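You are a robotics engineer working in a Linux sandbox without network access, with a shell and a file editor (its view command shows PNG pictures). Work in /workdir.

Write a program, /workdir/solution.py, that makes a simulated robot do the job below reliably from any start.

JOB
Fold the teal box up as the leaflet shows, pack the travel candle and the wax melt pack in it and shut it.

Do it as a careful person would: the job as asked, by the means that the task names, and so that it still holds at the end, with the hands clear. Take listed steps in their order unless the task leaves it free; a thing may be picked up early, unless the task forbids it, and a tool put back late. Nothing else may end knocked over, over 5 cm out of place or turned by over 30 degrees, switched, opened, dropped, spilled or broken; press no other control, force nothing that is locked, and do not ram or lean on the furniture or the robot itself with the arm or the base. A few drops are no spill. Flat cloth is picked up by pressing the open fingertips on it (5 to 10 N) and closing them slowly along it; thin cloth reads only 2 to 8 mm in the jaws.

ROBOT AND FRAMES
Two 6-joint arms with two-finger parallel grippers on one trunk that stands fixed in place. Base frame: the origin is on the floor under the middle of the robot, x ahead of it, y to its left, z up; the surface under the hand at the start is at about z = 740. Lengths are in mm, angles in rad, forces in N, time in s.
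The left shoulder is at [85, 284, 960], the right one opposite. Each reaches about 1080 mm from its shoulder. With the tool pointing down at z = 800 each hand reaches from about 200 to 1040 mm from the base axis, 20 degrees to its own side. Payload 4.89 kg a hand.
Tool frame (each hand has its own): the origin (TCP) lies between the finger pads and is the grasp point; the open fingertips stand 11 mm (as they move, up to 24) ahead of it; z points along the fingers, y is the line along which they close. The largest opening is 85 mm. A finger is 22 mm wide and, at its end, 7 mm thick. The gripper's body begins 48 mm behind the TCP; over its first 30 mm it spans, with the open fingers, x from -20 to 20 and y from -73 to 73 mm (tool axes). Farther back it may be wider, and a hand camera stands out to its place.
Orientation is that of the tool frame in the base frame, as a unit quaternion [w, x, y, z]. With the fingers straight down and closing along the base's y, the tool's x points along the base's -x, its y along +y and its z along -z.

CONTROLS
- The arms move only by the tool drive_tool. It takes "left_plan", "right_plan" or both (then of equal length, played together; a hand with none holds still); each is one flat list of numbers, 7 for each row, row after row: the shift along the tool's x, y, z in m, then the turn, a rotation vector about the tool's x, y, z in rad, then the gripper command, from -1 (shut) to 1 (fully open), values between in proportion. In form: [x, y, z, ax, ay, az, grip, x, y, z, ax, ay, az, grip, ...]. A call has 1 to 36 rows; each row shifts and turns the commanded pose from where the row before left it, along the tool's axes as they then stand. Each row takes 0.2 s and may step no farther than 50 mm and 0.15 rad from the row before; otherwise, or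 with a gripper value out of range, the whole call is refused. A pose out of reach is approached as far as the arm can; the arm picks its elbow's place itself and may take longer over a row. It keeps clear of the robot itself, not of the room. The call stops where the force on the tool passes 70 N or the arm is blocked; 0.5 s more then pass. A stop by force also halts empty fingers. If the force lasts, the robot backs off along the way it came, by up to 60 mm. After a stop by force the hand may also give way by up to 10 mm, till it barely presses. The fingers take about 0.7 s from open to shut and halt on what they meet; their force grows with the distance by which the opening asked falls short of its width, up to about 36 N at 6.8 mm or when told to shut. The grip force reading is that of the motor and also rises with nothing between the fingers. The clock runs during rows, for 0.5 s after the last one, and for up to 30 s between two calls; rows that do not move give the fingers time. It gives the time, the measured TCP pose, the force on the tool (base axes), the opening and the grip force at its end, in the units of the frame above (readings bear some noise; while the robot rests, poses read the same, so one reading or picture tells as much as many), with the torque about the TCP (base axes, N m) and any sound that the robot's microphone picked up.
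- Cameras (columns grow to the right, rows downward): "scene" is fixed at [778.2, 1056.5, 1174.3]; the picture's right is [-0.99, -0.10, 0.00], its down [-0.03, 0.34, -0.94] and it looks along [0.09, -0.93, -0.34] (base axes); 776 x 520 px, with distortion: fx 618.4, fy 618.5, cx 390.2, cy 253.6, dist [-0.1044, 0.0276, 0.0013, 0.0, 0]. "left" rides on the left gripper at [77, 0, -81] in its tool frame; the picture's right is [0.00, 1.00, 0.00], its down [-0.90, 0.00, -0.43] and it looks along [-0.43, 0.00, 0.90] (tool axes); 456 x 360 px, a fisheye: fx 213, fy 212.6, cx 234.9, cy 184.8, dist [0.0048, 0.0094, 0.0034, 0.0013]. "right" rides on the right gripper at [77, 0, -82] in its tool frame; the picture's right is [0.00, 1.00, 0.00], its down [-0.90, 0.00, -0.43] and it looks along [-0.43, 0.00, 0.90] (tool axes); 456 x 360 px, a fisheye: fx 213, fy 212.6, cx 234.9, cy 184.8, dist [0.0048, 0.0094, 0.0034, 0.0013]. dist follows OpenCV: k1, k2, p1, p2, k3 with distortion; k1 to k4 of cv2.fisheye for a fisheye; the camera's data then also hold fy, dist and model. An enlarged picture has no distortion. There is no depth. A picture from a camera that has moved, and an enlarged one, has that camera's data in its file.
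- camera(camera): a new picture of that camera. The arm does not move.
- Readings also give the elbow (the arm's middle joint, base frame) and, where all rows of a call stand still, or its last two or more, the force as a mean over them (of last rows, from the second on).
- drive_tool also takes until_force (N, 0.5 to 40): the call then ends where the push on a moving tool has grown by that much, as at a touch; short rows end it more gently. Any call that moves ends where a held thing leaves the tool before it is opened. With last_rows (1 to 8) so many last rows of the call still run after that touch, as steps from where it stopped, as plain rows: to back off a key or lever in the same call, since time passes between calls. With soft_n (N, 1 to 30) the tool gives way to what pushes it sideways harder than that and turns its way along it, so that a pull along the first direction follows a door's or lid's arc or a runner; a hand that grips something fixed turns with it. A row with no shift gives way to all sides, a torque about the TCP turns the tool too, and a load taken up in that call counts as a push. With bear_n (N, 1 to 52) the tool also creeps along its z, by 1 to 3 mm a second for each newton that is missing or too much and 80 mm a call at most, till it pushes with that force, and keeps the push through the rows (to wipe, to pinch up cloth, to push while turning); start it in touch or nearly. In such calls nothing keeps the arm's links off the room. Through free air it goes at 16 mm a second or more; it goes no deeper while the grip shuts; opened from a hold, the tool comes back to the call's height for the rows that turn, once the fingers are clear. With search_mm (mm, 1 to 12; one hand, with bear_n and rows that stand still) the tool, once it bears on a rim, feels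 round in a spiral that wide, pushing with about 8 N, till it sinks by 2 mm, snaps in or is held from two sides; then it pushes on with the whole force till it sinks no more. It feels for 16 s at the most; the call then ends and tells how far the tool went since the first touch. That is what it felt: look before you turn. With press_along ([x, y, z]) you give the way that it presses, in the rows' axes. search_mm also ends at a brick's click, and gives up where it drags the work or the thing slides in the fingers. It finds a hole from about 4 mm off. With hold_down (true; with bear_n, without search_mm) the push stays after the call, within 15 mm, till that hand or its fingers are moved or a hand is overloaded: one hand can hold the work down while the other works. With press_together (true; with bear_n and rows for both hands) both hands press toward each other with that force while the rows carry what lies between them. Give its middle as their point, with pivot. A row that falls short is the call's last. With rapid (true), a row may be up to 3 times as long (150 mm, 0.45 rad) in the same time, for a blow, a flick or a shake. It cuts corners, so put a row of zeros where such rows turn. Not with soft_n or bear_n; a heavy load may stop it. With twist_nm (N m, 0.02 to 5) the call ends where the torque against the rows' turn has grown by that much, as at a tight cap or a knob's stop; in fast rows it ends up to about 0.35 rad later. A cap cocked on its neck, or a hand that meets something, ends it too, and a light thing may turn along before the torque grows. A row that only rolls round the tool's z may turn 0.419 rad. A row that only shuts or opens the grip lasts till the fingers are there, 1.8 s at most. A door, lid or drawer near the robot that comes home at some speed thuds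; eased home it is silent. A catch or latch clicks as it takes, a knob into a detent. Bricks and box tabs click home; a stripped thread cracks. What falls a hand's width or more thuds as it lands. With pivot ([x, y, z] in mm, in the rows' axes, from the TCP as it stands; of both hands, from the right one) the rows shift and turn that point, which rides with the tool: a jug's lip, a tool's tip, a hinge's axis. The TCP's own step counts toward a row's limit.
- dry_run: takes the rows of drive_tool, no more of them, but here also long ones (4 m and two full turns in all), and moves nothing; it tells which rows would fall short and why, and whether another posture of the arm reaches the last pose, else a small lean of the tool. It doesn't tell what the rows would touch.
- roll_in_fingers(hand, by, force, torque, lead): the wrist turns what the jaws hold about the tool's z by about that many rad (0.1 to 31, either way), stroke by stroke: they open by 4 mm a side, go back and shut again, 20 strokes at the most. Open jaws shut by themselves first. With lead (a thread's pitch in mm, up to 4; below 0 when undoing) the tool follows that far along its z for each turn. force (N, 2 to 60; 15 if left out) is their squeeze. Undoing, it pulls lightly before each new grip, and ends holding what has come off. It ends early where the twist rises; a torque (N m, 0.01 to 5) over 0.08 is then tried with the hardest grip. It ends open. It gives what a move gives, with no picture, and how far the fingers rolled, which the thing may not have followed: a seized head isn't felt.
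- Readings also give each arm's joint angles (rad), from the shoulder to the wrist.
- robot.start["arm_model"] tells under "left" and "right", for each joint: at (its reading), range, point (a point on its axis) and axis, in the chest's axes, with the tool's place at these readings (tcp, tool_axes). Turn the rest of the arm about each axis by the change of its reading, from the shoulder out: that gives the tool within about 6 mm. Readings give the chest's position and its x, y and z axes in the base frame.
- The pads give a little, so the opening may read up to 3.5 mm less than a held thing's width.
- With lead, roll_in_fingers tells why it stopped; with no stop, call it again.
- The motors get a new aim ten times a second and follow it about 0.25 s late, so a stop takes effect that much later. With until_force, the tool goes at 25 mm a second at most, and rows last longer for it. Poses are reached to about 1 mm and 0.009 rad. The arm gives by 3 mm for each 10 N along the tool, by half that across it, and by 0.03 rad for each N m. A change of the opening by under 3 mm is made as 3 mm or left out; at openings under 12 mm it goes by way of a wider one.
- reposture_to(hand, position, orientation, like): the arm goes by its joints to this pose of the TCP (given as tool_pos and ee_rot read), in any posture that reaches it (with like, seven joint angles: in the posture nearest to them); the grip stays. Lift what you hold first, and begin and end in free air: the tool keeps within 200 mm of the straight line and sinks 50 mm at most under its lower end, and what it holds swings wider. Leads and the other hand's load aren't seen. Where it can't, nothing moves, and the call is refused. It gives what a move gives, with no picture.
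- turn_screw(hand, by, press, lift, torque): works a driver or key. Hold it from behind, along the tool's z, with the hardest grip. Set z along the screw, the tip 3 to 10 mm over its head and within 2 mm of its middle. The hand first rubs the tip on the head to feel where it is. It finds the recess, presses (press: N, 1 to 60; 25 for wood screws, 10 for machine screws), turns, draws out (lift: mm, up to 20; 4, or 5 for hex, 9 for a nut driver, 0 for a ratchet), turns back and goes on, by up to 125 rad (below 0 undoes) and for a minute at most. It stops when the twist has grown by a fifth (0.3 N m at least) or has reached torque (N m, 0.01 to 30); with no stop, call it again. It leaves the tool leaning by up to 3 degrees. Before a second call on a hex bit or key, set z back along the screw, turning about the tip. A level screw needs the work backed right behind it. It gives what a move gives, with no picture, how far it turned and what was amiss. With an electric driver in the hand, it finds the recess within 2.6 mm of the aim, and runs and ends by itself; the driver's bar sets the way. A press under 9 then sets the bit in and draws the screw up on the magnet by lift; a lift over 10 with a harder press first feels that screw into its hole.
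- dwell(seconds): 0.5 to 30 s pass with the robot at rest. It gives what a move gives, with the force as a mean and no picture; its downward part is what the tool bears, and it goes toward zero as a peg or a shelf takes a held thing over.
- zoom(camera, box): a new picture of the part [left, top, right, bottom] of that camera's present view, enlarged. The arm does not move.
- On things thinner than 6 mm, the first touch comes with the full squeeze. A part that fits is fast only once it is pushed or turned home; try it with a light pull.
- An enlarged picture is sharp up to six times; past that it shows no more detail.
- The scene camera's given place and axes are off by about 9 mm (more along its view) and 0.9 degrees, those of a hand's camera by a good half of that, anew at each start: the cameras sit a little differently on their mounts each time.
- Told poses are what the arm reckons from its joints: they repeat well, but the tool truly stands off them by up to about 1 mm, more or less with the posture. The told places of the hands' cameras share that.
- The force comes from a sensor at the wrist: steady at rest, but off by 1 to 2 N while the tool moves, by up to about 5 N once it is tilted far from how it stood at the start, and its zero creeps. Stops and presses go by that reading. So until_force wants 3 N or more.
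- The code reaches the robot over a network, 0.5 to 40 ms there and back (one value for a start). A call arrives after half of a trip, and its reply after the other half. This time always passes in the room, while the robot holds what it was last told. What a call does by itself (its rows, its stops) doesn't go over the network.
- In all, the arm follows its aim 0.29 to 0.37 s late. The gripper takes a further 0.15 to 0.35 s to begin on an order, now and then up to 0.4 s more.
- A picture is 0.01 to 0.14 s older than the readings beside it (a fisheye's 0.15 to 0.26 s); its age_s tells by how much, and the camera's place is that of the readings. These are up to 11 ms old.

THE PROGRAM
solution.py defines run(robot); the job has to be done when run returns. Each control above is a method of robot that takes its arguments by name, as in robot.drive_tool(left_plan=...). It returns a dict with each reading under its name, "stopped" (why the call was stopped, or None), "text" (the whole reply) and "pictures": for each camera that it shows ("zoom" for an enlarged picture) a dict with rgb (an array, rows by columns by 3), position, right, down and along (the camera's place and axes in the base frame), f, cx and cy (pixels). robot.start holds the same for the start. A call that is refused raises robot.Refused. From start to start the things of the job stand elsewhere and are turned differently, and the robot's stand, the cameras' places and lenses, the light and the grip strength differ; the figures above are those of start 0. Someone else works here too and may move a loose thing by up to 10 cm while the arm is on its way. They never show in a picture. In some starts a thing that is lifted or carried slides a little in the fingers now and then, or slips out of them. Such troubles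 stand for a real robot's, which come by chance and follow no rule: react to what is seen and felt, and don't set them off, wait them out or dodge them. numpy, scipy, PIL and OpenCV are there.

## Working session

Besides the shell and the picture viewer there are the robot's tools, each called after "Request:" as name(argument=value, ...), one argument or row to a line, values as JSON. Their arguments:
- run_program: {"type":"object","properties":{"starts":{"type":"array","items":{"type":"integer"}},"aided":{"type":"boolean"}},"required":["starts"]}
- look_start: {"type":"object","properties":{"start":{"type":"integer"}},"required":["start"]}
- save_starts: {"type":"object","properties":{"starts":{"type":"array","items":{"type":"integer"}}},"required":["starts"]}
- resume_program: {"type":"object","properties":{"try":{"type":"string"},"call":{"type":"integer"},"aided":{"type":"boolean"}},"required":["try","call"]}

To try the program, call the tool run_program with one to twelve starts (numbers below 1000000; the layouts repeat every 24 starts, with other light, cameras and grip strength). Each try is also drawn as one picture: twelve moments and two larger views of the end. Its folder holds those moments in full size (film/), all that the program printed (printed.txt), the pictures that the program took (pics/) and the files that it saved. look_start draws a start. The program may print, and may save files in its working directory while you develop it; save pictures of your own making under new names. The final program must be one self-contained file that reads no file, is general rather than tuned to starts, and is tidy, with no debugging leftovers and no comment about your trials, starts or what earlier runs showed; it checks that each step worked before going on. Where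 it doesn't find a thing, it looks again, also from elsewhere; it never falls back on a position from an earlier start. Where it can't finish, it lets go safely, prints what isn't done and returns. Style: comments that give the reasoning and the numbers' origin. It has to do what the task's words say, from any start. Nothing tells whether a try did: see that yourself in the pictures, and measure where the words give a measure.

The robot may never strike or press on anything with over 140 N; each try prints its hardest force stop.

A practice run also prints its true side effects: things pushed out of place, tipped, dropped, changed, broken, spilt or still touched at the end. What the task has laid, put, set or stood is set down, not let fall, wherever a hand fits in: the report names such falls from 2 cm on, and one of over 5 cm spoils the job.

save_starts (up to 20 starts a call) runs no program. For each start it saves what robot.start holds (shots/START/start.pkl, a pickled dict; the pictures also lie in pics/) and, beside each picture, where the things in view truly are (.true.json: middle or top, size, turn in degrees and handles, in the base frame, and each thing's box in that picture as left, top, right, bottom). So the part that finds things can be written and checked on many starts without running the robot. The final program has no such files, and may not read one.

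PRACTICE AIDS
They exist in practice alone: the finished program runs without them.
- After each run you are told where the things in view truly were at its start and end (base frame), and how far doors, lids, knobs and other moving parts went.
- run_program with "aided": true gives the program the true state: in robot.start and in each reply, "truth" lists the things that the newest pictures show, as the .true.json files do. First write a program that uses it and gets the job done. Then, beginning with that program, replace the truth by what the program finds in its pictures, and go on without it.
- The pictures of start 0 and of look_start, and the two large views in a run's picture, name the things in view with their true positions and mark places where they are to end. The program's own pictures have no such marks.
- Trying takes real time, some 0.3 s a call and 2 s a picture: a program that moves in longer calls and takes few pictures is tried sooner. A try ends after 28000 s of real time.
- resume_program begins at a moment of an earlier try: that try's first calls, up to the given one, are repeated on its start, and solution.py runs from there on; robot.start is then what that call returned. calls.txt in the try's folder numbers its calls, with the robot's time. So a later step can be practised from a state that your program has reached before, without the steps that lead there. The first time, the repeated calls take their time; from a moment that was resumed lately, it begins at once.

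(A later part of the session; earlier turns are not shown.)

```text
   c337 items tra[729.0, 39.0] err[-1.0, 6.0] z17 wax[731.0, -36.0] err[5.0, -1.0],0 z14
## 11 shut the lid c337 t651 real3086
c351 t673 loc (121,-28,-360) sup0.88/410 err(0.2,0.7,-0.2) WT80[88] IW98[92] BW44 LID1 FL55[48]
c366 t718 loc (122,-30,-360) sup0.91/381 err(0.8,-0.1,-0.2) WT80[88] IW98[92] BW86 LID90 FL88
## done c366 t718 real3415

start 61: the program ran to its end; ended at 769 s after 411 calls; force stops 0; side effects: none; picture: runs/050_start61/film.png
truly, at the start (base frame, mm): teal box middle [777.0, 95.0, 741.0], turned 22.0 degrees; travel candle middle [1005.0, 93.0, 754.0], turned 119.0 degrees; teal box inside top [776.0, 96.0, 743.0], turned 22.0 degrees; wax melt pack middle [1002.0, -79.0, 751.0], turned 88.0 degrees; teal box left lid wing middle [628.0, 215.0, 741.0], turned to 0.0 degrees (shut 90.0, open 0.0); teal box lid flap middle [686.0, 316.0, 741.0], turned to 0.0 degrees (shut 90.0, open 0.0); teal box lid middle [714.0, 247.0, 741.0], turned to -0.0 degrees (shut 90.0, open 0.0); teal box left back ear middle [650.0, 134.0, 741.0], turned to 0.0 degrees (shut 90.0, open 0.0); teal box back wall middle [744.0, 173.0, 741.0], turned to -0.0 degrees (shut 90.0, open 0.0); teal box right lid wing middle [799.0, 284.0, 741.0], turned to 0.0 degrees (shut 90.0, open 0.0); teal box left front ear middle [715.0, -24.0, 741.0], turned to -0.0 degrees (shut 90.0, open 0.0); teal box left side middle [682.0, 56.0, 741.0], turned to 0.0 degrees (shut 90.0, open 0.0); teal box right back ear middle [839.0, 211.0, 741.0], turned to 0.0 degrees (shut 90.0, open 0.0); teal box inner wall middle [826.0, -27.0, 741.0], turned to 0.0 degrees (shut 90.0, open 0.0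); teal box wall top middle [818.0, -6.0, 741.0], turned to -0.0 degrees (shut 90.0, open 0.0); teal box front wall middle [809.0, 16.0, 741.0], turned to -0.0 degrees (shut 90.0, open 0.0)
truly, at the end (base frame, mm): teal box middle [747.0, -31.0, 741.0], turned 0.0 degrees; teal box inside top [747.0, -29.0, 743.0], turned 0.0 degrees; teal box wall top middle [747.0, -92.0, 783.0], turned to 81.9 degrees (shut 90.0, open 0.0); teal box front wall middle [747.0, -95.0, 762.0], turned to 89.3 degrees (shut 90.0, open 0.0); teal box inner wall middle [747.0, -88.0, 763.0], turned to 97.0 degrees (shut 90.0, open 0.0); teal box lid flap middle [747.0, -83.0, 769.0], turned to 87.2 degrees (shut 90.0, open 0.0); teal box left back ear middle [688.0, 30.0, 762.0], turned to 89.2 degrees (shut 90.0, open 0.0); teal box lid middle [747.0, -23.0, 784.0], turned to 91.9 degrees (shut 90.0, open 0.0); teal box left lid wing middle [670.0, -26.0, 769.0], turned to 92.6 degrees (shut 90.0, open 0.0); teal box left side middle [665.0, -30.0, 762.0], turned to 88.8 degrees (shut 90.0, open 0.0); teal box back wall middle [747.0, 35.0, 762.0], turned to 86.9 degrees (shut 90.0, open 0.0); teal box right side middle [829.0, -31.0, 762.0], turned to 89.0 degrees (shut 90.0, open 0.0)
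truly, parts that move: teal box left lid wing turns from 90 (shut) to 0 (open) degrees: 0 at the start, 0 to 160.4 on the way, 92.6 at the end; teal box lid flap turns from 90 (shut) to 0 (open) degrees: 0 at the start, 0 to 97.7 on the way, 87.2 at the end; teal box lid turns from 90 (shut) to 0 (open) degrees: -0 at the start, -2 to 91.9 on the way, 91.9 at the end; teal box left back ear turns from 90 (shut) to 0 (open) degrees: 0 at the start, -38.6 to 154.8 on the way, 89.2 at the end; teal box back wall turns from 90 (shut) to 0 (open) degrees: -0 at the start, -0.3 to 90.7 on the way, 86.9 at the end; teal box right lid wing turns from 90 (shut) to 0 (open) degrees: 0 at the start, 0 to 155.1 on the way, 89.9 at the end; teal box left front ear turns from 90 (shut) to 0 (open) degrees: -0 at the start, -38.7 to 153.7 on the way, 89.5 at the end; teal box left side turns from 90 (shut) to 0 (open) degrees: 0 at the start, 0 to 149.1 on the way, 88.8 at the end
5.0, -0.0],1 z11
## 2 lay the blank over the table's edge c52 t68 real316
c61 t72 loc (149,96,23) sup0.90/562 err(-0.6,0.8,0.8)
c71 t90 loc (112,-39,-5) sup0.94/563 err(-1.0,0.8,0.4)
c85 t110 loc (64,-48,-44) sup0.92/479 err(-0.0,-1.0,0.6)
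c98 t129 loc (10,-10,-85) sup0.93/459 err(1.1,-1.4,0.3)
c111 t143 loc (9,-2,-89) sup0.90/493 err(1.0,-0.3,-0.2)
c120 t151 calib (8,-1,-89) sup0.89/680 err(-0.1,-0.8,-0.4)
   mounts {'left': [-1.0, 4.8, 2.6, 0.3, -0.0, 0.0], 'right': [-3.7, 4.3, 2.4, 0.2, 0.4, -0.1]}
## 3 raise the sides c120 t151 real818
c135 t184 loc (9,-0,-89) sup0.94/674 err(-0.0,-1.0,-0.5) RS89 RF-27 RB-27
c150 t217 loc (10,-1,-89) sup1.00/655 err(0.1,-0.5,-0.3) LS87 RS89 LF-17 RF-27 LB-17 RB-27
## 4 turn in the front ears c150 t217 real1065
c165 t248 loc (12,-1,-89) sup0.98/646 err(-0.6,-0.2,-0.2) LS79 RS89 LF88 RF-27 LB-17 RB-27
c180 t279 loc (13,-1,-89) sup0.98/637 err(0.2,-0.3,-0.3) LS79 RS83 LF88 RF88 LB-17 RB-27
## 5 roll the front wall over c180 t279 real1310
## 6 press its tabs home c200 t325 real1483
c214 t355 loc (152,-4,-270) sup0.94/516 err(-0.9,-0.5,-0.4) LB-17[-22] RB-27[-30] WT74[78]
   c220 HEARD click, click
## 7 turn in the back ears c221 t367 real1620
c236 t398 loc (152,-2,-270) sup0.94/540 err(0.9,1.3,-0.1) LB89[91] RB-27 WT83[88] IW96[92]
c251 t430 loc (152,-2,-270) sup0.98/530 err(0.5,1.8,-0.1) LB89[91] RB89 WT83[88] IW96[92]
## 8 raise the back wall c251 t430 real1874
c267 t466 loc (153,-3,-270) sup0.94/458 err(0.4,0.5,-0.2) WT83[88] BW40 LID1
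## 9 fold the lid's wings and flap c267 t466 real2060
c294 t530 loc (153,-2,-270) sup0.97/584 err(0.9,1.7,-0.3) WT83[88] BW8 LID0 LW93[90]
c309 t562 loc (153,-2,-270) sup0.97/622 err(0.7,1.6,-0.3) WT83[88] BW9 LID0[2] RW90[88]
c323 t590 loc (154,-2,-270) sup0.97/615 err(0.9,1.1,-0.2) WT83[88] BW10 LID0 FL54
c339 t630 loc (155,-2,-270) sup0.93/490 err(0.8,0.6,0.5) WT83[88] BW44 LID1 FL54[51]
## 10 pack the candle and the wax melts c339 t630 real2826
   c362 picked travel candle left w52.9 F18.9 lean0
   c369 items tra[779.0, 38.0] err[-1.0, 6.0] z17 wax[738.0, -342.0] err[5.0, -0.0],1 z11
   c375 picked wax melt pack right w41.4 F12.7 lean0
   c382 items tra[779.0, 38.0] err[-1.0, 6.0] z17 wax[782.0, -37.0] err[5.0, -0.0],-0 z14
## 11 shut the lid c382 t702 real3043
c396 t725 loc (120,-30,-360) sup0.89/377 err(0.4,0.4,0.2) WT82[88] IW97[92] BW43[45] LID0[-2] FL54[51]
c411 t769 loc (121,-31,-360) sup0.95/399 err(0.6,0.1,-0.1) WT82[88] IW97[92] BW87 LID92 FL87[90]
## done c411 t769 real3416

start 63: the program ran to its end; ended at 698 s after 355 calls; force stops 0; side effects: none; picture: runs/050_start63/film.png
truly, at the start (base frame, mm): teal box middle [735.0, -130.0, 741.0], turned -105.0 degrees; travel candle middle [817.0, 124.0, 754.0], turned 78.0 degrees; teal box inside top [737.0, -131.0, 743.0], turned -105.0 degrees; wax melt pack middle [739.0, -315.0, 751.0], turned -130.0 degrees; teal box right front ear middle [626.0, -207.0, 741.0], turned to -0.0 degrees (shut 90.0, open 0.0); teal box left front ear middle [678.0, -10.0, 741.0], turned to -0.0 degrees (shut 90.0, open 0.0); teal box right side middle [709.0, -229.0, 741.0], turned to 0.0 degrees (shut 90.0, open 0.0); teal box left side middle [761.0, -32.0, 741.0], turned to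 0.0 degrees (shut 90.0, open 0.0); teal box right back ear middle [790.0, -250.0, 741.0], turned to 0.0 degrees (shut 90.0, open 0.0); teal box inner wall middle [607.0, -96.0, 741.0], turned to 0.0 degrees (shut 90.0, open 0.0); teal box wall top middle [630.0, -102.0, 741.0], turned to -0.0 degrees (shut 90.0, open 0.0); teal box front wall middle [653.0, -109.0, 741.0], turned to -0.0 degrees (shut 90.0, open 0.0); teal box left back ear middle [842.0, -53.0, 741.0], turned to 0.0 degrees (shut 90.0, open 0.0); teal box right lid wing middle [873.0, -262.0, 741.0], turned to 0.0 degrees (shut 90.0, open 0.0); teal box back wall middle [817.0, -152.0, 741.0], turned to -0.0 degrees (shut 90.0, open 0.0)
truly, at the end (base frame, mm): teal box middle [650.0, -30.0, 741.0], turned 0.0 degrees; teal box inside top [650.0, -28.0, 743.0], turned 0.0 degrees; teal box wall top middle [650.0, -91.0, 783.0], turned to 84.9 degrees (shut 90.0, open 0.0); teal box front wall middle [650.0, -94.0, 762.0], turned to 89.3 degrees (shut 90.0, open 0.0); teal box inner wall middle [650.0, -87.0, 763.0], turned to 94.1 degrees (shut 90.0, open 0.0); teal box lid flap middle [650.0, -83.0, 767.0], turned to 87.4 degrees (shut 90.0, open 0.0); teal box back wall middle [650.0, 35.0, 762.0], turned to 87.6 degrees (shut 90.0, open 0.0); teal box lid middle [650.0, -23.0, 783.0], turned to 92.1 degrees (shut 90.0, open 0.0); teal box left side middle [569.0, -30.0, 762.0], turned to 89.5 degrees (shut 90.0, open 0.0); teal box left lid wing middle [574.0, -26.0, 768.0], turned to 92.0 degrees (shut 90.0, open 0.0); teal box right side middle [732.0, -30.0, 762.0], turned to 88.9 degrees (shut 90.0, open 0.0)
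truly, parts that move: teal box right front ear turns from 90 (shut) to 0 (open) degrees: -0 at the start, -44.1 to 154.6 on the way, 89.5 at the end; teal box left front ear turns from 90 (shut) to 0 (open) degrees: -0 at the start, -48.2 to 153 on the way, 89.5 at the end; teal box right side turns from 90 (shut) to 0 (open) degrees: 0 at the start, 0 to 150.5 on the way, 88.9 at the end; teal box left side turns from 90 (shut) to 0 (open) degrees: 0 at the start, 0 to 151.6 on the way, 89.5 at the end; teal box right back ear turns from 90 (shut) to 0 (open) degrees: 0 at the start, -44.1 to 155.2 on the way, 89.3 at the end; teal box inner wall turns from 90 (shut) to 0 (open) degrees: 0 at the start, 0 to 108.9 on the way, 94.1 at the end; teal box wall top turns from 90 (shut) to 0 (open) degrees: -0 at the start, -0 to 98.4 on the way, 84.9 at the end; teal box front wall turns from 90 (shut) to 0 (open) degrees: -0 at the start, -0 to 90.8 on the way, 89.3 at the end
.0, -2.0] z14 wax[640.0, -340.0] err[2.0, -3.0],-1 z11
   c32 picked travel candle left w52.6 F18.3 lean0
   c40 items tra[640.0, 340.0] err[4.0, -1.0] z14 wax[640.0, -340.0] err[2.0, -3.0],-1 z11
## 2 lay the blank over the table's edge c40 t63 real326
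c44 t67 loc (206,-130,-105) sup0.85/457 err(-0.3,1.5,0.1)
c54 t86 loc (35,-9,-90) sup0.84/506 err(0.4,0.1,0.0)
c67 t99 loc (11,-0,-90) sup0.86/498 err(0.2,1.2,0.1)
c76 t106 calib (11,-0,-90) sup0.86/680 err(0.5,0.7,0.2)
   mounts {'left': [10.2, 1.0, -0.0, -0.3, -0.3, 0.5], 'right': [3.5, -0.1, -2.4, 0.5, -0.3, 0.2]}
## 3 raise the sides c76 t106 real622
c91 t139 loc (12,0,-90) sup0.93/665 err(-0.4,1.1,0.1) RS87 RF-20 RB-20
c106 t172 loc (13,-1,-90) sup0.98/656 err(0.5,1.3,0.2) LS88 RS87 LF-22 RF-20 LB-22 RB-20
## 4 turn in the front ears c106 t172 real999
c121 t202 loc (15,-1,-90) sup0.97/645 err(0.6,0.8,0.3) LS81 RS87 LF88 RF-20 LB-22 RB-20
c136 t232 loc (15,-0,-90) sup0.97/637 err(0.1,1.3,0.2) LS81 RS81 LF88 RF89 LB-22 RB-20
## 5 roll the front wall over c136 t232 real1273
## 6 press its tabs home c156 t276 real1467
c170 t306 loc (149,1,-270) sup0.95/502 err(-0.0,-0.0,-0.1) LB-22[-25] RB-20[-24]
   c175 HEARD click, click
## 7 turn in the back ears c177 t318 real1626
c192 t348 loc (150,1,-270) sup0.95/535 err(-0.0,-0.9,-0.0) LB89[91] RB-20 WT85[88]
c207 t379 loc (150,1,-270) sup0.96/541 err(-0.2,-0.0,-0.0) LB89 RB89 WT85[88]
## 8 raise the back wall c207 t379 real1907
c223 t412 loc (150,1,-270) sup0.95/446 err(0.1,-0.2,-0.0) WT85[88] BW40 LID1
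## 9 fold the lid's wings and flap c223 t412 real2076
c250 t475 loc (151,1,-270) sup0.97/580 err(-0.0,0.1,-0.2) WT85[88] BW8 LID0 LW92[89]
c265 t506 loc (152,1,-270) sup0.97/648 err(0.0,-0.6,-0.2) WT85[88] BW9[7] LID0[3] RW93[91]
c279 t534 loc (152,1,-270) sup0.95/644 err(0.1,-1.0,-0.1) WT85[88] BW10 LID0 FL56
c295 t573 loc (152,1,-270) sup0.93/465 err(0.3,-0.2,-0.3) WT85[88] BW45 LID1 FL56[53]
## 10 pack the candle and the wax melts c295 t573 real2957
   c306 picked travel candle left w51.9 F19.2 lean0
   c313 items tra[680.0, 42.0] err[1.0, 6.0] z17 wax[640.0, -340.0] err[2.0, -3.0],-1 z11
   c319 picked wax melt pack right w41.7 F14.8 lean0
   c326 items tra[680.0, 42.0] err[1.0, 6.0] z17 wax[684.0, -34.0] err[4.0, -2.0],0 z14
## 11 shut the lid c326 t631 real3163
c340 t654 loc (120,-28,-360) sup0.90/362 err(0.9,0.9,0.1) WT85[88] BW44 LID1 FL56[53]
c355 t698 loc (121,-29,-360) sup0.95/409 err(0.6,0.6,-0.3) WT85[88] BW88 LID92 FL87[90]
## done c355 t698 real3584

start 67: the program ran to its end; ended at 715 s after 355 calls; force stops 0; side effects: none; picture: runs/050_start67/film.png
truly, at the start (base frame, mm): teal box middle [720.0, -17.0, 741.0], turned -99.0 degrees; travel candle middle [789.0, 356.0, 754.0], turned 40.0 degrees; teal box inside top [722.0, -18.0, 743.0], turned -99.0 degrees; wax melt pack middle [746.0, -217.0, 751.0], turned -139.0 degrees; teal box right front ear middle [618.0, -105.0, 741.0], turned to -0.0 degrees (shut 90.0, open 0.0); teal box inner wall middle [589.0, 3.0, 741.0], turned to 0.0 degrees (shut 90.0, open 0.0); teal box right side middle [704.0, -118.0, 741.0], turned to 0.0 degrees (shut 90.0, open 0.0); teal box wall top middle [613.0, 0.0, 741.0], turned to -0.0 degrees (shut 90.0, open 0.0); teal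 box left front ear middle [651.0, 97.0, 741.0], turned to -0.0 degrees (shut 90.0, open 0.0); teal box front wall middle [636.0, -4.0, 741.0], turned to -0.0 degrees (shut 90.0, open 0.0); teal box left side middle [736.0, 83.0, 741.0], turned to 0.0 degrees (shut 90.0, open 0.0); teal box right back ear middle [787.0, -131.0, 741.0], turned to 0.0 degrees (shut 90.0, open 0.0); teal box left back ear middle [819.0, 70.0, 741.0], turned to 0.0 degrees (shut 90.0, open 0.0); teal box back wall middle [804.0, -31.0, 741.0], turned to -0.0 degrees (shut 90.0, open 0.0)
truly, at the end (base frame, mm): teal box middle [601.0, -30.0, 741.0], turned 0.0 degrees; teal box inside top [601.0, -28.0, 743.0], turned 0.0 degrees; wax melt pack middle [566.0, -24.0, 754.0], turned 180.0 degrees; teal box wall top middle [601.0, -91.0, 783.0], turned to 87.2 degrees (shut 90.0, open 0.0); teal box front wall middle [601.0, -95.0, 762.0], turned to 89.3 degrees (shut 90.0, open 0.0); teal box lid flap middle [601.0, -83.0, 772.0], turned to 88.0 degrees (shut 90.0, open 0.0); teal box lid middle [601.0, -23.0, 785.0], turned to 90.7 degrees (shut 90.0, open 0.0); teal box left lid wing middle [527.0, -26.0, 770.0], turned to 100.1 degrees (shut 90.0, open 0.0); teal box left side middle [520.0, -30.0, 762.0], turned to 90.6 degrees (shut 90.0, open 0.0); teal box back wall middle [601.0, 35.0, 762.0], turned to 86.7 degrees (shut 90.0, open 0.0); teal box right side middle [683.0, -30.0, 762.0], turned to 89.4 degrees (shut 90.0, open 0.0)
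truly, parts that move: teal box right front ear turns from 90 (shut) to 0 (open) degrees: -0 at the start, -47.5 to 155.2 on the way, 89.5 at the end; teal box inner wall turns from 90 (shut) to 0 (open) degrees: 0 at the start, 0 to 108.6 on the way, 91.8 at the end; teal box right side turns from 90 (shut) to 0 (open) degrees: 0 at the start, 0 to 151.5 on the way, 89.4 at the end; teal box wall top turns from 90 (shut) to 0 (open) degrees: -0 at the start, -0 to 98.5 on the way, 87.2 at the end; teal box left front ear turns from 90 (shut) to 0 (open) degrees: -0 at the start, -66.3 to 153.4 on the way, 89.5 at the end; teal box front wall turns from 90 (shut) to 0 (open) degrees: -0 at the start, -0.1 to 90.8 on the way, 89.3 at the end; teal box left side turns from 90 (shut) to 0 (open) degrees: 0 at the start, 0 to 156.9 on the way, 90.6 at the end; teal box right back ear turns from 90 (shut) to 0 (open) degrees: 0 at the start, -47.4 to 154.3 on the way, 89.3 at the end
-2.0] z14 wax[589.0, -340.0] err[2.0, -4.0],-0 z11
## 2 lay the blank over the table's edge c26 t43 real201
c30 t47 loc (241,-16,-99) sup0.70/440 err(-1.2,2.3,-0.4)
c39 t64 loc (27,1,-91) sup0.73/476 err(-2.0,1.0,-0.8)
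c52 t78 loc (11,-1,-90) sup0.77/500 err(-1.4,1.7,-0.3)
c61 t85 calib (8,-2,-90) sup0.84/680 err(0.1,-0.8,0.1)
   mounts {'left': [2.2, 1.7, -13.6, 0.4, -0.6, -0.5], 'right': [-4.6, 6.2, -8.0, 0.8, -0.4, -0.1]}
## 3 raise the sides c61 t85 real450
c76 t118 loc (10,-1,-90) sup0.90/670 err(0.1,-0.1,-0.1) RS88[85] RF-21 RB-21
c91 t152 loc (11,-2,-90) sup0.98/666 err(0.4,-0.2,0.0) LS90[88] RS88[86] LF-33 RF-21 LB-33 RB-21
## 4 turn in the front ears c91 t152 real809
c106 t183 loc (12,-2,-90) sup0.97/653 err(0.4,-0.1,0.1) LS84[82] RS88[85] LF88 RF-21 LB-33 RB-21
c121 t213 loc (12,-2,-90) sup0.96/642 err(0.5,0.5,0.1) LS84 RS81 LF88 RF89 LB-33 RB-21
## 5 roll the front wall over c121 t213 real1045
## 6 press its tabs home c141 t258 real1219
c155 t288 loc (150,-1,-270) sup0.95/522 err(-0.4,0.2,0.3) LB-33[-35] RB-21[-25]
   c160 HEARD click, click
## 7 turn in the back ears c162 t300 real1371
c177 t332 loc (151,-1,-270) sup0.96/540 err(-0.3,0.7,0.2) LB89[92] RB-21
c192 t363 loc (152,-1,-270) sup0.95/537 err(-0.5,0.4,0.3) LB89[92] RB88[91]
## 8 raise the back wall c192 t363 real1610
c208 t397 loc (152,-1,-270) sup0.96/455 err(-0.3,1.2,0.2) BW40 LID1
## 9 fold the lid's wings and flap c208 t397 real1742
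c235 t460 loc (153,-1,-270) sup0.97/616 err(-0.2,1.1,0.0) LB89[92] BW8 LID0 LW89[85]
c250 t489 loc (153,-1,-270) sup0.96/616 err(-0.2,1.0,0.0) LB89[92] BW9[7] LID0[3] LW100[97]
c265 t520 loc (153,-1,-270) sup0.96/637 err(-0.4,0.8,0.1) LB89[92] BW10[7] LID0[3] LW100[97] RW94[91]
c279 t548 loc (154,-1,-270) sup0.93/643 err(-0.2,0.1,0.1) LB89[92] BW11 LID0[2] LW100[97] RW94[91] FL55[53]
c295 t588 loc (154,-1,-270) sup0.91/478 err(-0.2,0.9,-0.1) BW45 LID1 LW100[97] RW94[91] FL55
## 10 pack the candle and the wax melts c295 t588 real2606
   c306 picked travel candle left w52.7 F19.6 lean0
   c313 items tra[633.0, 38.0] err[-1.0, 6.0] z17 wax[589.0, -340.0] err[2.0, -4.0],-0 z11
   c319 picked wax melt pack right w41.6 F9.0 lean0
   c326 items tra[633.0, 38.0] err[-1.0, 6.0] z17 wax[635.0, -37.0] err[5.0, -2.0],0 z14
## 11 shut the lid c326 t648 real2815
c340 t671 loc (122,-29,-360) sup0.89/432 err(0.5,0.9,0.2) BW44 LID0 LW100[97] RW94[91] FL55[50]
c355 t715 loc (121,-30,-360) sup0.94/451 err(1.2,-0.3,-0.0) BW87 LID91 LW100[97] FL88
## done c355 t715 real3060

start 69: the program ran to its end; ended at 753 s after 372 calls; force stops 0; side effects: none; picture: runs/050_start69/film.png
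truly, at the start (base frame, mm): teal box middle [719.0, -193.0, 741.0], turned -81.0 degrees; travel candle middle [808.0, 87.0, 754.0], turned -140.0 degrees; teal box inside top [721.0, -193.0, 743.0], turned -81.0 degrees; wax melt pack middle [910.0, -343.0, 751.0], turned -166.0 degrees; teal box left front ear middle [618.0, -105.0, 741.0], turned to -0.0 degrees (shut 90.0, open 0.0); teal box left side middle [703.0, -92.0, 741.0], turned to 0.0 degrees (shut 90.0, open 0.0); teal box left back ear middle [787.0, -79.0, 741.0], turned to 0.0 degrees (shut 90.0, open 0.0); teal box right front ear middle [649.0, -307.0, 741.0], turned to -0.0 degrees (shut 90.0, open 0.0); teal box front wall middle [635.0, -206.0, 741.0], turned to -0.0 degrees (shut 90.0, open 0.0); teal box right side middle [735.0, -294.0, 741.0], turned to 0.0 degrees (shut 90.0, open 0.0); teal box wall top middle [612.0, -210.0, 741.0], turned to -0.0 degrees (shut 90.0, open 0.0); teal box inner wall middle [589.0, -213.0, 741.0], turned to 0.0 degrees (shut 90.0, open 0.0); teal box left lid wing middle [870.0, -76.0, 741.0], turned to 0.0 degrees (shut 90.0, open 0.0); teal box back wall middle [803.0, -180.0, 741.0], turned to -0.0 degrees (shut 90.0, open 0.0); teal box right back ear middle [818.0, -281.0, 741.0], turned to 0.0 degrees (shut 90.0, open 0.0); teal box lid middle [881.0, -168.0, 741.0], turned to -0.0 degrees (shut 90.0, open 0.0)
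truly, at the end (base frame, mm): teal box inside top [649.0, -27.0, 743.0], turned 0.0 degrees; teal box wall top middle [650.0, -89.0, 783.0], turned to 86.7 degrees (shut 90.0, open 0.0); teal box front wall middle [650.0, -93.0, 762.0], turned to 89.3 degrees (shut 90.0, open 0.0); teal box lid flap middle [649.0, -81.0, 772.0], turned to 88.0 degrees (shut 90.0, open 0.0); teal box inner wall middle [650.0, -86.0, 763.0], turned to 92.3 degrees (shut 90.0, open 0.0); teal box back wall middle [649.0, 37.0, 762.0], turned to 86.6 degrees (shut 90.0, open 0.0); teal box lid middle [649.0, -21.0, 785.0], turned to 90.7 degrees (shut 90.0, open 0.0); teal box left lid wing middle [573.0, -24.0, 770.0], turned to 93.4 degrees (shut 90.0, open 0.0); teal box left side middle [568.0, -28.0, 762.0], turned to 88.8 degrees (shut 90.0, open 0.0); teal box right side middle [731.0, -28.0, 762.0], turned to 90.6 degrees (shut 90.0, open 0.0); leaflet middle [968.0, 371.0, 873.0], turned -87.0 degrees
truly, parts that move: teal box left front ear turns from 90 (shut) to 0 (open) degrees: -0 at the start, -39.3 to 156.6 on the way, 89.5 at the end; teal box left side turns from 90 (shut) to 0 (open) degrees: 0 at the start, 0 to 149.3 on the way, 88.8 at the end; teal box left back ear turns from 90 (shut) to 0 (open) degrees: 0 at the start, -39.3 to 154.2 on the way, 89.2 at the end; teal box right front ear turns from 90 (shut) to 0 (open) degrees: -0 at the start, -63.1 to 152.1 on the way, 89.5 at the end; teal box front wall turns from 90 (shut) to 0 (open) degrees: -0 at the start, -0 to 90.8 on the way, 89.3 at the end; teal box right side turns from 90 (shut) to 0 (open) degrees: 0 at the start, 0 to 155.9 on the way, 90.6 at the end; teal box wall top turns from 90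 (shut) to 0 (open) degrees: -0 at the start, -0 to 98.5 on the way, 86.7 at the end; teal box inner wall turns from 90 (shut) to 0 (open) degrees: 0 at the start, 0 to 108 on the way, 92.3 at the end
lean0
   c26 items tra[642.0, 342.0] err[2.0, 1.0] z14 wax[911.0, -345.0] err[1.0, -2.0],-1 z11
   c49 picked wax melt pack right w43.2 F14.7 lean15
   c57 items tra[642.0, 342.0] err[2.0, 1.0] z14 wax[642.0, -420.0] err[1.0, -0.0],-0 z11
## 2 lay the blank over the table's edge c57 t93 real420
c61 t98 loc (188,-192,-81) sup0.84/459 err(-1.3,0.6,-0.0)
c71 t117 loc (27,-19,-86) sup0.82/483 err(-1.0,-0.9,0.3)
c84 t131 loc (11,-2,-90) sup0.85/494 err(-1.2,0.2,0.3)
c93 t139 calib (11,-2,-90) sup0.86/680 err(-1.1,0.3,0.1)
   mounts {'left': [-2.6, 7.7, -2.2, 0.3, 0.3, 0.0], 'right': [1.2, 2.4, 5.5, 0.7, 0.5, 0.3]}
## 3 raise the sides c93 t139 real685
c108 t172 loc (13,-1,-90) sup0.91/676 err(-0.6,0.5,0.0) RS90[88] RF-31 RB-31
c123 t206 loc (14,-2,-90) sup0.99/661 err(-0.9,0.8,0.2) LS87 RS90 LF-18 RF-31 LB-18 RB-31
## 4 turn in the front ears c123 t206 real995
c138 t238 loc (14,-2,-90) sup0.98/649 err(-0.7,0.9,0.2) LS80 RS90 LF90 RF-31 LB-18 RB-31
c153 t270 loc (14,-2,-90) sup0.97/634 err(-0.9,0.7,0.2) LS80 RS84 LF90 RF87 LB-18 RB-31
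## 5 roll the front wall over c153 t270 real1247
## 6 press its tabs home c173 t316 real1442
c187 t346 loc (150,3,-270) sup0.95/519 err(1.2,-0.5,0.0) LB-17[-21] RB-31
   c192 HEARD click, click
## 7 turn in the back ears c194 t359 real1601
c209 t390 loc (150,3,-270) sup0.96/532 err(0.8,0.3,0.1) LB88[90] RB-31
c224 t423 loc (150,3,-270) sup0.94/528 err(0.8,-0.1,0.1) LB88 RB90[92]
## 8 raise the back wall c224 t423 real1856
c240 t460 loc (150,3,-270) sup0.93/453 err(0.9,1.0,0.0) BW41 LID1
## 9 fold the lid's wings and flap c240 t460 real2004
c267 t523 loc (151,3,-270) sup0.94/604 err(1.1,0.1,-0.1) BW8 LID0 LW94[90]
c282 t556 loc (151,3,-270) sup0.95/618 err(0.9,0.9,-0.1) BW9 LID0[2] LW94[90] RW92
c296 t585 loc (152,3,-270) sup0.95/621 err(1.0,-0.1,-0.1) BW10 LID0 LW94[90] FL55
c312 t625 loc (152,4,-270) sup0.91/488 err(0.6,-0.3,-0.4) BW45 LID1 LW94[90] FL55[53]
## 10 pack the candle and the wax melts c312 t625 real2749
   c323 picked travel candle left w52.9 F17.8 lean0
   c330 items tra[681.0, 43.0] err[0.0, 7.0] z17 wax[642.0, -420.0] err[1.0, -0.0],-0 z11
   c336 picked wax melt pack right w41.6 F9.7 lean0
   c343 items tra[681.0, 43.0] err[0.0, 7.0] z17 wax[682.0, -31.0] err[4.0, -1.0],0 z14
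## 11 shut the lid c343 t685 real2989
c357 t708 loc (119,-27,-360) sup0.79/360 err(0.8,3.4,0.1) BW44[48] LID0[-3] LW93[90] FL55[52]
c372 t753 loc (119,-26,-360) sup0.84/388 err(1.4,1.7,0.1) BW87 LID91 LW93[90] FL88
## done c372 t753 real3245

start 70: the program ran to its end; ended at 695 s after 341 calls; force stops 0; side effects: none; picture: runs/050_start70/film.png
truly, at the start (base frame, mm): teal box middle [750.0, -100.0, 741.0], turned -49.0 degrees; travel candle middle [614.0, 104.0, 754.0], turned -86.0 degrees; teal box inside top [751.0, -99.0, 743.0], turned -49.0 degrees; wax melt pack middle [712.0, -354.0, 751.0], turned 98.0 degrees; teal box right front ear middle [752.0, -234.0, 741.0], turned to -0.0 degrees (shut 90.0, open 0.0); teal box inner wall middle [650.0, -187.0, 741.0], turned to 0.0 degrees (shut 90.0, open 0.0); teal box left side middle [683.0, -23.0, 741.0], turned to 0.0 degrees (shut 90.0, open 0.0); teal box left front ear middle [618.0, -80.0, 741.0], turned to -0.0 degrees (shut 90.0, open 0.0); teal box wall top middle [668.0, -172.0, 741.0], turned to -0.0 degrees (shut 90.0, open 0.0); teal box left back ear middle [746.0, 32.0, 741.0], turned to 0.0 degrees (shut 90.0, open 0.0); teal box front wall middle [686.0, -156.0, 741.0], turned to -0.0 degrees (shut 90.0, open 0.0); teal box left lid wing middle [815.0, 79.0, 741.0], turned to 0.0 degrees (shut 90.0, open 0.0); teal box right side middle [817.0, -177.0, 741.0], turned to 0.0 degrees (shut 90.0, open 0.0); teal box back wall middle [814.0, -45.0, 741.0], turned to -0.0 degrees (shut 90.0, open 0.0); teal box lid middle [874.0, 7.0, 741.0], turned to -0.0 degrees (shut 90.0, open 0.0)
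truly, at the end (base frame, mm): teal box inside top [651.0, -28.0, 743.0], turned 0.0 degrees; teal box wall top middle [651.0, -91.0, 783.0], turned to 83.6 degrees (shut 90.0, open 0.0); teal box front wall middle [651.0, -94.0, 762.0], turned to 89.3 degrees (shut 90.0, open 0.0); teal box lid flap middle [651.0, -82.0, 770.0], turned to 87.5 degrees (shut 90.0, open 0.0); teal box inner wall middle [651.0, -87.0, 763.0], turned to 95.3 degrees (shut 90.0, open 0.0); teal box lid middle [651.0, -22.0, 784.0], turned to 91.5 degrees (shut 90.0, open 0.0); teal box back wall middle [652.0, 36.0, 762.0], turned to 86.7 degrees (shut 90.0, open 0.0); teal box left lid wing middle [575.0, -25.0, 769.0], turned to 91.9 degrees (shut 90.0, open 0.0); teal box left side middle [570.0, -29.0, 762.0], turned to 89.4 degrees (shut 90.0, open 0.0); teal box right side middle [733.0, -30.0, 762.0], turned to 90.6 degrees (shut 90.0, open 0.0)
truly, parts that move: teal box right front ear turns from 90 (shut) to 0 (open) degrees: -0 at the start, -64.8 to 152.6 on the way, 89.5 at the end; teal box inner wall turns from 90 (shut) to 0 (open) degrees: 0 at the start, 0 to 109.2 on the way, 95.3 at the end; teal box left side turns from 90 (shut) to 0 (open) degrees: 0 at the start, 0 to 153.7 on the way, 89.4 at the end; teal box left front ear turns from 90 (shut) to 0 (open) degrees: -0 at the start, -55.5 to 155.6 on the way, 89.5 at the end; teal box wall top turns from 90 (shut) to 0 (open) degrees: -0 at the start, -0 to 98.6 on the way, 83.6 at the end; teal box left back ear turns from 90 (shut) to 0 (open) degrees: 0 at the start, -55.5 to 154.4 on the way, 89.3 at the end; teal box front wall turns from 90 (shut) to 0 (open) degrees: -0 at the start, -0 to 90.8 on the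 way, 89.3 at the end; teal box left lid wing turns from 90 (shut) to 0 (open) degrees: 0 at the start, 0 to 158.7 on the way, 91.9 at the end
eft w52.5 F19.5 lean0
   c26 items tra[641.0, 345.0] err[6.0, 2.0] z14 wax[712.0, -354.0] err[0.0, -0.0],0 z11
## 2 lay the blank over the table's edge c26 t43 real211
c30 t47 loc (220,-97,-49) sup0.90/397 err(-1.7,3.0,0.2)
c40 t68 loc (23,-19,-84) sup0.87/462 err(-1.6,2.3,0.2)
c53 t82 loc (9,-2,-89) sup0.82/461 err(-2.1,1.2,-0.1)
c62 t90 calib (8,-3,-89) sup0.86/680 err(-0.6,0.0,-0.1)
   mounts {'left': [3.6, 2.5, -5.7, 0.0, 0.3, 0.3], 'right': [2.6, 2.2, -0.5, -0.3, 0.2, 0.4]}
## 3 raise the sides c62 t90 real568
c77 t123 loc (9,-2,-89) sup0.93/676 err(-0.7,1.2,-0.2) RS90 RF-32 RB-32
c92 t157 loc (10,-3,-89) sup0.98/671 err(-0.7,1.1,-0.0) LS89[86] RS90 LF-26 RF-32 LB-26 RB-32
## 4 turn in the front ears c92 t157 real966
c107 t190 loc (11,-4,-89) sup0.97/660 err(-1.1,0.9,0.1) LS82[80] RS90 LF90 RF-32 LB-26 RB-32
c122 t221 loc (12,-4,-89) sup0.96/651 err(-0.9,0.9,0.0) LS82[80] RS84 LF90 RF87 LB-26 RB-32
## 5 roll the front wall over c122 t221 real1256
## 6 press its tabs home c142 t266 real1456
c156 t297 loc (150,-0,-270) sup0.93/516 err(-0.1,-1.2,-0.2) LB-26[-29] RB-32[-34]
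   c161 HEARD click, click
## 7 turn in the back ears c163 t309 real1630
c178 t341 loc (150,1,-270) sup0.96/543 err(0.7,-0.1,0.0) LB88[91] RB-32 WT84[88] IW95[92]
c193 t373 loc (151,1,-270) sup0.96/534 err(0.5,-0.6,-0.0) LB88[91] RB89 WT84[88] IW95[92]
## 8 raise the back wall c193 t373 real1917
c209 t409 loc (150,0,-270) sup0.97/445 err(1.2,0.6,-0.1) WT84[88] BW40 LID1
## 9 fold the lid's wings and flap c209 t409 real2098
c236 t471 loc (151,0,-270) sup0.97/617 err(0.4,-0.3,-0.1) WT84[88] BW8 LID0[2] LW92[90]
c251 t502 loc (152,0,-270) sup0.96/647 err(0.4,0.3,-0.1) WT84[88] BW9[7] LID0[3] RW91[88]
c265 t529 loc (153,0,-270) sup0.94/643 err(0.3,-0.5,-0.1) WT84[88] BW10 LID0 RW91[88] FL56
c281 t569 loc (152,0,-270) sup0.92/486 err(0.2,0.1,-0.3) WT84[88] BW45 LID1 RW91[88] FL56[54]
## 10 pack the candle and the wax melts c281 t569 real2987
   c292 picked travel candle left w52.9 F19.2 lean0
   c299 items tra[681.0, 42.0] err[-1.0, 8.0] z17 wax[712.0, -354.0] err[0.0, -0.0],0 z11
   c305 picked wax melt pack right w41.1 F19.1 lean0
   c312 items tra[681.0, 42.0] err[-1.0, 8.0] z17 wax[683.0, -34.0] err[4.0, -0.0],0 z14
## 11 shut the lid c312 t627 real3184
c326 t650 loc (121,-28,-360) sup0.80/411 err(1.2,2.1,-0.1) WT84[88] IW95[92] BW44[38] LID0[10] RW91[88] FL56[48]
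c341 t695 loc (121,-29,-360) sup0.89/417 err(1.1,0.9,-0.2) WT84[88] IW95[92] BW87 LID92 FL88[90]
## done c341 t695 real3652

start 71: the program ran to its end; ended at 697 s after 354 calls; force stops 0; side effects: none; picture: runs/050_start71/film.png
truly, at the start (base frame, mm): teal box middle [716.0, -115.0, 741.0], turned -83.0 degrees; travel candle middle [922.0, 155.0, 754.0], turned 26.0 degrees; teal box inside top [717.0, -115.0, 743.0], turned -83.0 degrees; wax melt pack middle [853.0, -262.0, 751.0], turned 161.0 degrees; teal box right front ear middle [643.0, -227.0, 741.0], turned to -0.0 degrees (shut 90.0, open 0.0); teal box right side middle [728.0, -216.0, 741.0], turned to 0.0 degrees (shut 90.0, open 0.0); teal box front wall middle [631.0, -126.0, 741.0], turned to -0.0 degrees (shut 90.0, open 0.0); teal box right back ear middle [812.0, -206.0, 741.0], turned to 0.0 degrees (shut 90.0, open 0.0); teal box wall top middle [608.0, -129.0, 741.0], turned to -0.0 degrees (shut 90.0, open 0.0); teal box left side middle [703.0, -14.0, 741.0], turned to 0.0 degrees (shut 90.0, open 0.0); teal box inner wall middle [584.0, -132.0, 741.0], turned to 0.0 degrees (shut 90.0, open 0.0); teal box left front ear middle [617.0, -25.0, 741.0], turned to -0.0 degrees (shut 90.0, open 0.0); teal box left back ear middle [786.0, -3.0, 741.0], turned to 0.0 degrees (shut 90.0, open 0.0); teal box back wall middle [800.0, -104.0, 741.0], turned to -0.0 degrees (shut 90.0, open 0.0); teal box left lid wing middle [869.0, -3.0, 741.0], turned to 0.0 degrees (shut 90.0, open 0.0); teal box right lid wing middle [893.0, -185.0, 741.0], turned to 0.0 degrees (shut 90.0, open 0.0)
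truly, at the end (base frame, mm): teal box inside top [652.0, -28.0, 743.0], turned 0.0 degrees; teal box wall top middle [652.0, -91.0, 783.0], turned to 84.6 degrees (shut 90.0, open 0.0); teal box front wall middle [652.0, -94.0, 762.0], turned to 89.3 degrees (shut 90.0, open 0.0); teal box lid flap middle [652.0, -83.0, 768.0], turned to 87.8 degrees (shut 90.0, open 0.0); teal box inner wall middle [652.0, -87.0, 763.0], turned to 94.4 degrees (shut 90.0, open 0.0); teal box lid middle [652.0, -23.0, 784.0], turned to 91.5 degrees (shut 90.0, open 0.0); teal box left lid wing middle [575.0, -26.0, 768.0], turned to 90.7 degrees (shut 90.0, open 0.0); teal box left side middle [570.0, -30.0, 762.0], turned to 89.6 degrees (shut 90.0, open 0.0); teal box back wall middle [652.0, 35.0, 762.0], turned to 87.5 degrees (shut 90.0, open 0.0); teal box right side middle [734.0, -30.0, 762.0], turned to 88.8 degrees (shut 90.0, open 0.0)
truly, parts that move: teal box right front ear turns from 90 (shut) to 0 (open) degrees: -0 at the start, -45.6 to 156.1 on the way, 89.5 at the end; teal box right side turns from 90 (shut) to 0 (open) degrees: 0 at the start, 0 to 150.9 on the way, 88.8 at the end; teal box front wall turns from 90 (shut) to 0 (open) degrees: -0 at the start, -0 to 90.4 on the way, 89.3 at the end; teal box right back ear turns from 90 (shut) to 0 (open) degrees: 0 at the start, -45.6 to 153.5 on the way, 89.3 at the end; teal box wall top turns from 90 (shut) to 0 (open) degrees: -0 at the start, -0 to 97.4 on the way, 84.6 at the end; teal box left side turns from 90 (shut) to 0 (open) degrees: 0 at the start, 0 to 155.3 on the way, 89.6 at the end; teal box inner wall turns from 90 (shut) to 0 (open) degrees: 0 at the start, 0 to 109.5 on the way,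 94.4 at the end; teal box left front ear turns from 90 (shut) to 0 (open) degrees: -0 at the start, -61 to 152.5 on the way, 89.5 at the end
 left w52.5 F20.2 lean0
   c40 items tra[642.0, 343.0] err[4.0, 1.0] z14 wax[643.0, -342.0] err[3.0, 2.0],1 z11
## 2 lay the blank over the table's edge c40 t66 real310
c44 t70 loc (186,-115,-82) sup0.81/418 err(0.5,1.4,0.6)
c53 t86 loc (29,-13,-86) sup0.78/448 err(-0.1,0.7,0.0)
c66 t100 loc (11,-2,-89) sup0.83/461 err(0.1,1.1,-0.1)
c75 t108 calib (10,-3,-89) sup0.84/680 err(0.8,-0.3,-0.3)
   mounts {'left': [4.7, 3.7, 10.2, 0.2, -0.1, -0.4], 'right': [4.0, 4.3, -3.0, 0.5, -0.2, -0.2]}
## 3 raise the sides c75 t108 real542
c90 t140 loc (11,-3,-89) sup0.91/666 err(0.6,-0.2,-0.4) RS87[85] RF-20 RB-20
c105 t173 loc (12,-4,-89) sup0.97/664 err(0.7,-0.1,-0.3) LS90 RS87 LF-29 RF-20 LB-29 RB-20
## 4 turn in the front ears c105 t173 real870
c120 t205 loc (13,-3,-89) sup0.98/647 err(0.3,0.0,-0.2) LS82 RS87[85] LF87 RF-20 LB-29 RB-20
c135 t236 loc (14,-4,-89) sup0.97/645 err(0.8,0.3,-0.3) LS82 RS81 LF87 RF89 LB-29 RB-20
## 5 roll the front wall over c135 t236 real1115
## 6 press its tabs home c155 t278 real1295
c169 t308 loc (150,-6,-270) sup0.93/503 err(-1.4,-0.3,-0.5) LB-29[-33] RB-20[-25]
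   c174 HEARD click, click
## 7 turn in the back ears c176 t320 real1438
c191 t351 loc (151,-6,-270) sup0.95/534 err(-0.9,0.6,-0.1) LB89[92] RB-20 WT85[88]
c206 t382 loc (152,-6,-270) sup0.95/525 err(-1.0,0.2,-0.2) LB89[92] RB88[90] WT85[88]
## 8 raise the back wall c206 t382 real1688
c222 t417 loc (152,-6,-270) sup0.94/426 err(-1.0,0.6,-0.3) WT85[88] BW40 LID1
## 9 fold the lid's wings and flap c222 t417 real1829
c249 t478 loc (153,-6,-270) sup0.96/582 err(-0.6,0.3,-0.4) WT85[88] BW8 LID0 LW91[88]
c264 t509 loc (153,-6,-270) sup0.92/623 err(-1.3,0.5,-0.4) WT85[88] BW9[6] LID0[4] LW91[88] RW93[90]
c278 t536 loc (154,-6,-270) sup0.94/626 err(-1.0,0.4,-0.3) WT85[88] BW10 LID0 LW91[88] FL56
c294 t572 loc (155,-5,-271) sup0.91/477 err(-0.4,0.4,0.4) WT85[88] BW45 LID1 LW91[88] FL55[52]
## 10 pack the candle and the wax melts c294 t572 real2568
   c305 picked travel candle left w52.8 F20.5 lean0
   c312 items tra[683.0, 34.0] err[-0.0, 5.0] z17 wax[643.0, -342.0] err[3.0, 2.0],1 z11
   c318 picked wax melt pack right w41.6 F13.0 lean0
   c325 items tra[683.0, 34.0] err[-0.0, 5.0] z17 wax[685.0, -40.0] err[6.0, -1.0],-1 z14
## 11 shut the lid c325 t630 real2756
c339 t652 loc (122,-29,-360) sup0.87/387 err(1.2,0.9,0.3) WT85[88] BW44 LID1 LW91[88] FL55[52]
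c354 t696 loc (122,-31,-360) sup0.89/388 err(1.5,-0.5,-0.2) WT85[88] BW88[90] LID92[89] LW91[88] FL88[90]
## done c354 t696 real3024
```

```bash
cd /workdir; grep -h "STOP\|TROUBLE\|slipp" runs/050_*/printed.txt | cut -c1-200 | sort | uniq -c | head; grep -l "left the tool" runs/04[4-9]*/printed.txt runs/050*/printed.txt; for s in 49 50 52 54 57 60 61 63 67 69 70 71; do echo "== $s"; sed -n '/## 0/,/## 2/p' runs/050_start$s/printed.txt | grep -v "mounts\|##" | cut -c1-130; done
```

```text
runs/046_start19/printed.txt
runs/049_start42/printed.txt
== 49
c10 t14 survey edge 579.0 (180,51,21) err(0.8,0.1,0.5)
   c10 items tra[923.0, 282.0] err[4.0, 1.0] z14 wax[1038.0, 6.0] err[2.0, -1.0],-0 z11
   c18 picked travel candle left w52.8 F18.0 lean0
   c26 items tra[768.0, 380.0] err[2.0, -1.0] z14 wax[1038.0, 6.0] err[2.0, -1.0],-0 z11
   c53 picked wax melt pack left w42.8 F21.3 lean45
   c61 items tra[768.0, 380.0] err[2.0, -1.0] z14 wax[650.0, 418.0] err[1.0, -2.0],-0 z11
== 50
c10 t15 survey edge 579.0 (199,-17,-107) err(-0.0,1.2,0.1)
   c10 items tra[905.0, 256.0] err[3.0, 2.0] z14 wax[870.0, -218.0] err[1.0, 0.0],0 z11
   c18 picked wax melt pack right w41.2 F18.1 lean0
   c26 items tra[905.0, 256.0] err[3.0, 2.0] z14 wax[690.0, -343.0] err[2.0, 1.0],0 z11
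   c32 picked travel candle left w52.8 F19.1 lean0
   c40 items tra[689.0, 343.0] err[4.0, 1.0] z14 wax[690.0, -343.0] err[2.0, 1.0],0 z11
== 52
c10 t14 survey edge 481.0 (213,56,-86) err(0.9,0.2,-0.1)
   c10 items tra[720.0, 296.0] err[0.0, -1.0] z14 wax[887.0, -185.0] err[1.0, 1.0],0 z11
   c18 picked travel candle left w52.8 F18.5 lean0
   c26 items tra[590.0, 342.0] err[5.0, 0.0] z14 wax[887.0, -185.0] err[1.0, 1.0],0 z11
   c32 picked wax melt pack right w41.2 F15.5 lean0
   c40 items tra[590.0, 342.0] err[5.0, 0.0] z14 wax[593.0, -341.0] err[4.0, 2.0],1 z11
== 54
c10 t14 survey edge 579.0 (146,-67,153) err(1.5,0.1,0.2)
   c10 items tra[999.0, -154.0] err[4.0, 3.0] z14 wax[965.0, -30.0] err[2.0, 3.0],1 z11
   c27 picked wax melt pack right w41.7 F8.6 lean28
   c35 items tra[999.0, -154.0] err[4.0, 3.0] z14 wax[770.0, -382.0] err[-2.0, 2.0],-1 z11
   c43 picked travel candle right w51.9 F17.9 lean15
   c51 items tra[649.0, -419.0] err[2.0, 4.0] z14 wax[770.0, -382.0] err[-2.0, 2.0],-1 z11
== 57
c10 t14 survey edge 529.0 (136,-180,139) err(-0.4,2.7,0.2)
   c10 items tra[952.0, -55.0] err[3.0, 3.0] z14 wax[960.0, -258.0] err[3.0, -2.0],-1 z11
   c20 picked travel candle right w52.5 F17.7 lean15
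   c28 items tra[719.0, -420.0] err[3.0, 0.0] z14 wax[960.0, -258.0] err[3.0, -2.0],-1 z11
   c36 picked wax melt pack right w41.6 F9.3 lean15
   c44 items tra[719.0, -420.0] err[3.0, 0.0] z14 wax[597.0, -498.0] err[1.0, -2.0],0 z11
== 60
c10 t14 survey edge 578.0 (157,-18,-18) err(0.4,0.9,0.3)
   c10 items tra[761.0, 421.0] err[1.0, 4.0] z14 wax[993.0, -8.0] err[3.0, 2.0],0 z11
   c27 picked wax melt pack right w42.0 F9.7 lean28
   c35 items tra[761.0, 421.0] err[1.0, 4.0] z14 wax[687.0, -341.0] err[2.0, 2.0],-0 z11
== 61
c10 t14 survey edge 627.0 (148,95,22) err(-1.4,0.9,0.4)
   c10 items tra[1007.0, 90.0] err[2.0, -3.0] z14 wax[1002.0, -76.0] err[0.0, 3.0],2 z11
   c26 picked wax melt pack right w41.4 F12.7 lean28
   c34 items tra[1007.0, 90.0] err[2.0, -3.0] z14 wax[738.0, -342.0] err[5.0, -0.0],1 z11
   c44 picked travel candle left w52.9 F19.2 lean28
   c52 items tra[817.0, 417.0] err[-1.0, -3.0] z14 wax[738.0, -342.0] err[5.0, -0.0],1 z11
== 63
c10 t14 survey edge 530.0 (206,-131,-105) err(0.8,1.4,0.1)
   c10 items tra[819.0, 122.0] err[2.0, -2.0] z14 wax[741.0, -316.0] err[2.0, -1.0],-0 z11
   c18 picked wax melt pack right w41.7 F14.9 lean0
   c26 items tra[819.0, 122.0] err[2.0, -2.0] z14 wax[640.0, -340.0] err[2.0, -3.0],-1 z11
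   c32 picked travel candle left w52.6 F18.3 lean0
   c40 items tra[640.0, 340.0] err[4.0, -1.0] z14 wax[640.0, -340.0] err[2.0, -3.0],-1 z11
== 67
c10 t14 survey edge 481.0 (240,-18,-99) err(0.3,1.3,-0.2)
   c10 items tra[794.0, 354.0] err[5.0, -2.0] z14 wax[745.0, -219.0] err[-1.0, -2.0],0 z11
   c18 picked wax melt pack right w41.6 F7.8 lean0
   c26 items tra[794.0, 354.0] err[5.0, -2.0] z14 wax[589.0, -340.0] err[2.0, -4.0],-0 z11
== 69
c10 t14 survey edge 531.0 (188,-192,-81) err(-0.7,0.4,-0.2)
   c10 items tra[810.0, 84.0] err[2.0, -3.0] z14 wax[911.0, -345.0] err[1.0, -2.0],-1 z11
   c18 picked travel candle left w52.4 F17.6 lean0
   c26 items tra[642.0, 342.0] err[2.0, 1.0] z14 wax[911.0, -345.0] err[1.0, -2.0],-1 z11
   c49 picked wax melt pack right w43.2 F14.7 lean15
   c57 items tra[642.0, 342.0] err[2.0, 1.0] z14 wax[642.0, -420.0] err[1.0, -0.0],-0 z11
== 70
c10 t14 survey edge 531.0 (219,-99,-49) err(-0.3,0.8,0.1)
   c10 items tra[616.0, 104.0] err[2.0, 0.0] z14 wax[712.0, -354.0] err[0.0, -0.0],0 z11
   c18 picked travel candle left w52.5 F19.5 lean0
   c26 items tra[641.0, 345.0] err[6.0, 2.0] z14 wax[712.0, -354.0] err[0.0, -0.0],0 z11
== 71
c10 t14 survey edge 531.0 (186,-115,-83) err(0.2,0.9,0.4)
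   c10 items tra[924.0, 154.0] err[2.0, -1.0] z14 wax[857.0, -261.0] err[4.0, 1.0],0 z11
   c18 picked wax melt pack right w41.6 F15.2 lean0
   c26 items tra[924.0, 154.0] err[2.0, -1.0] z14 wax[643.0, -342.0] err[3.0, 2.0],1 z11
   c32 picked travel candle left w52.5 F20.2 lean0
   c40 items tra[642.0, 343.0] err[4.0, 1.0] z14 wax[643.0, -342.0] err[3.0, 2.0],1 z11
```

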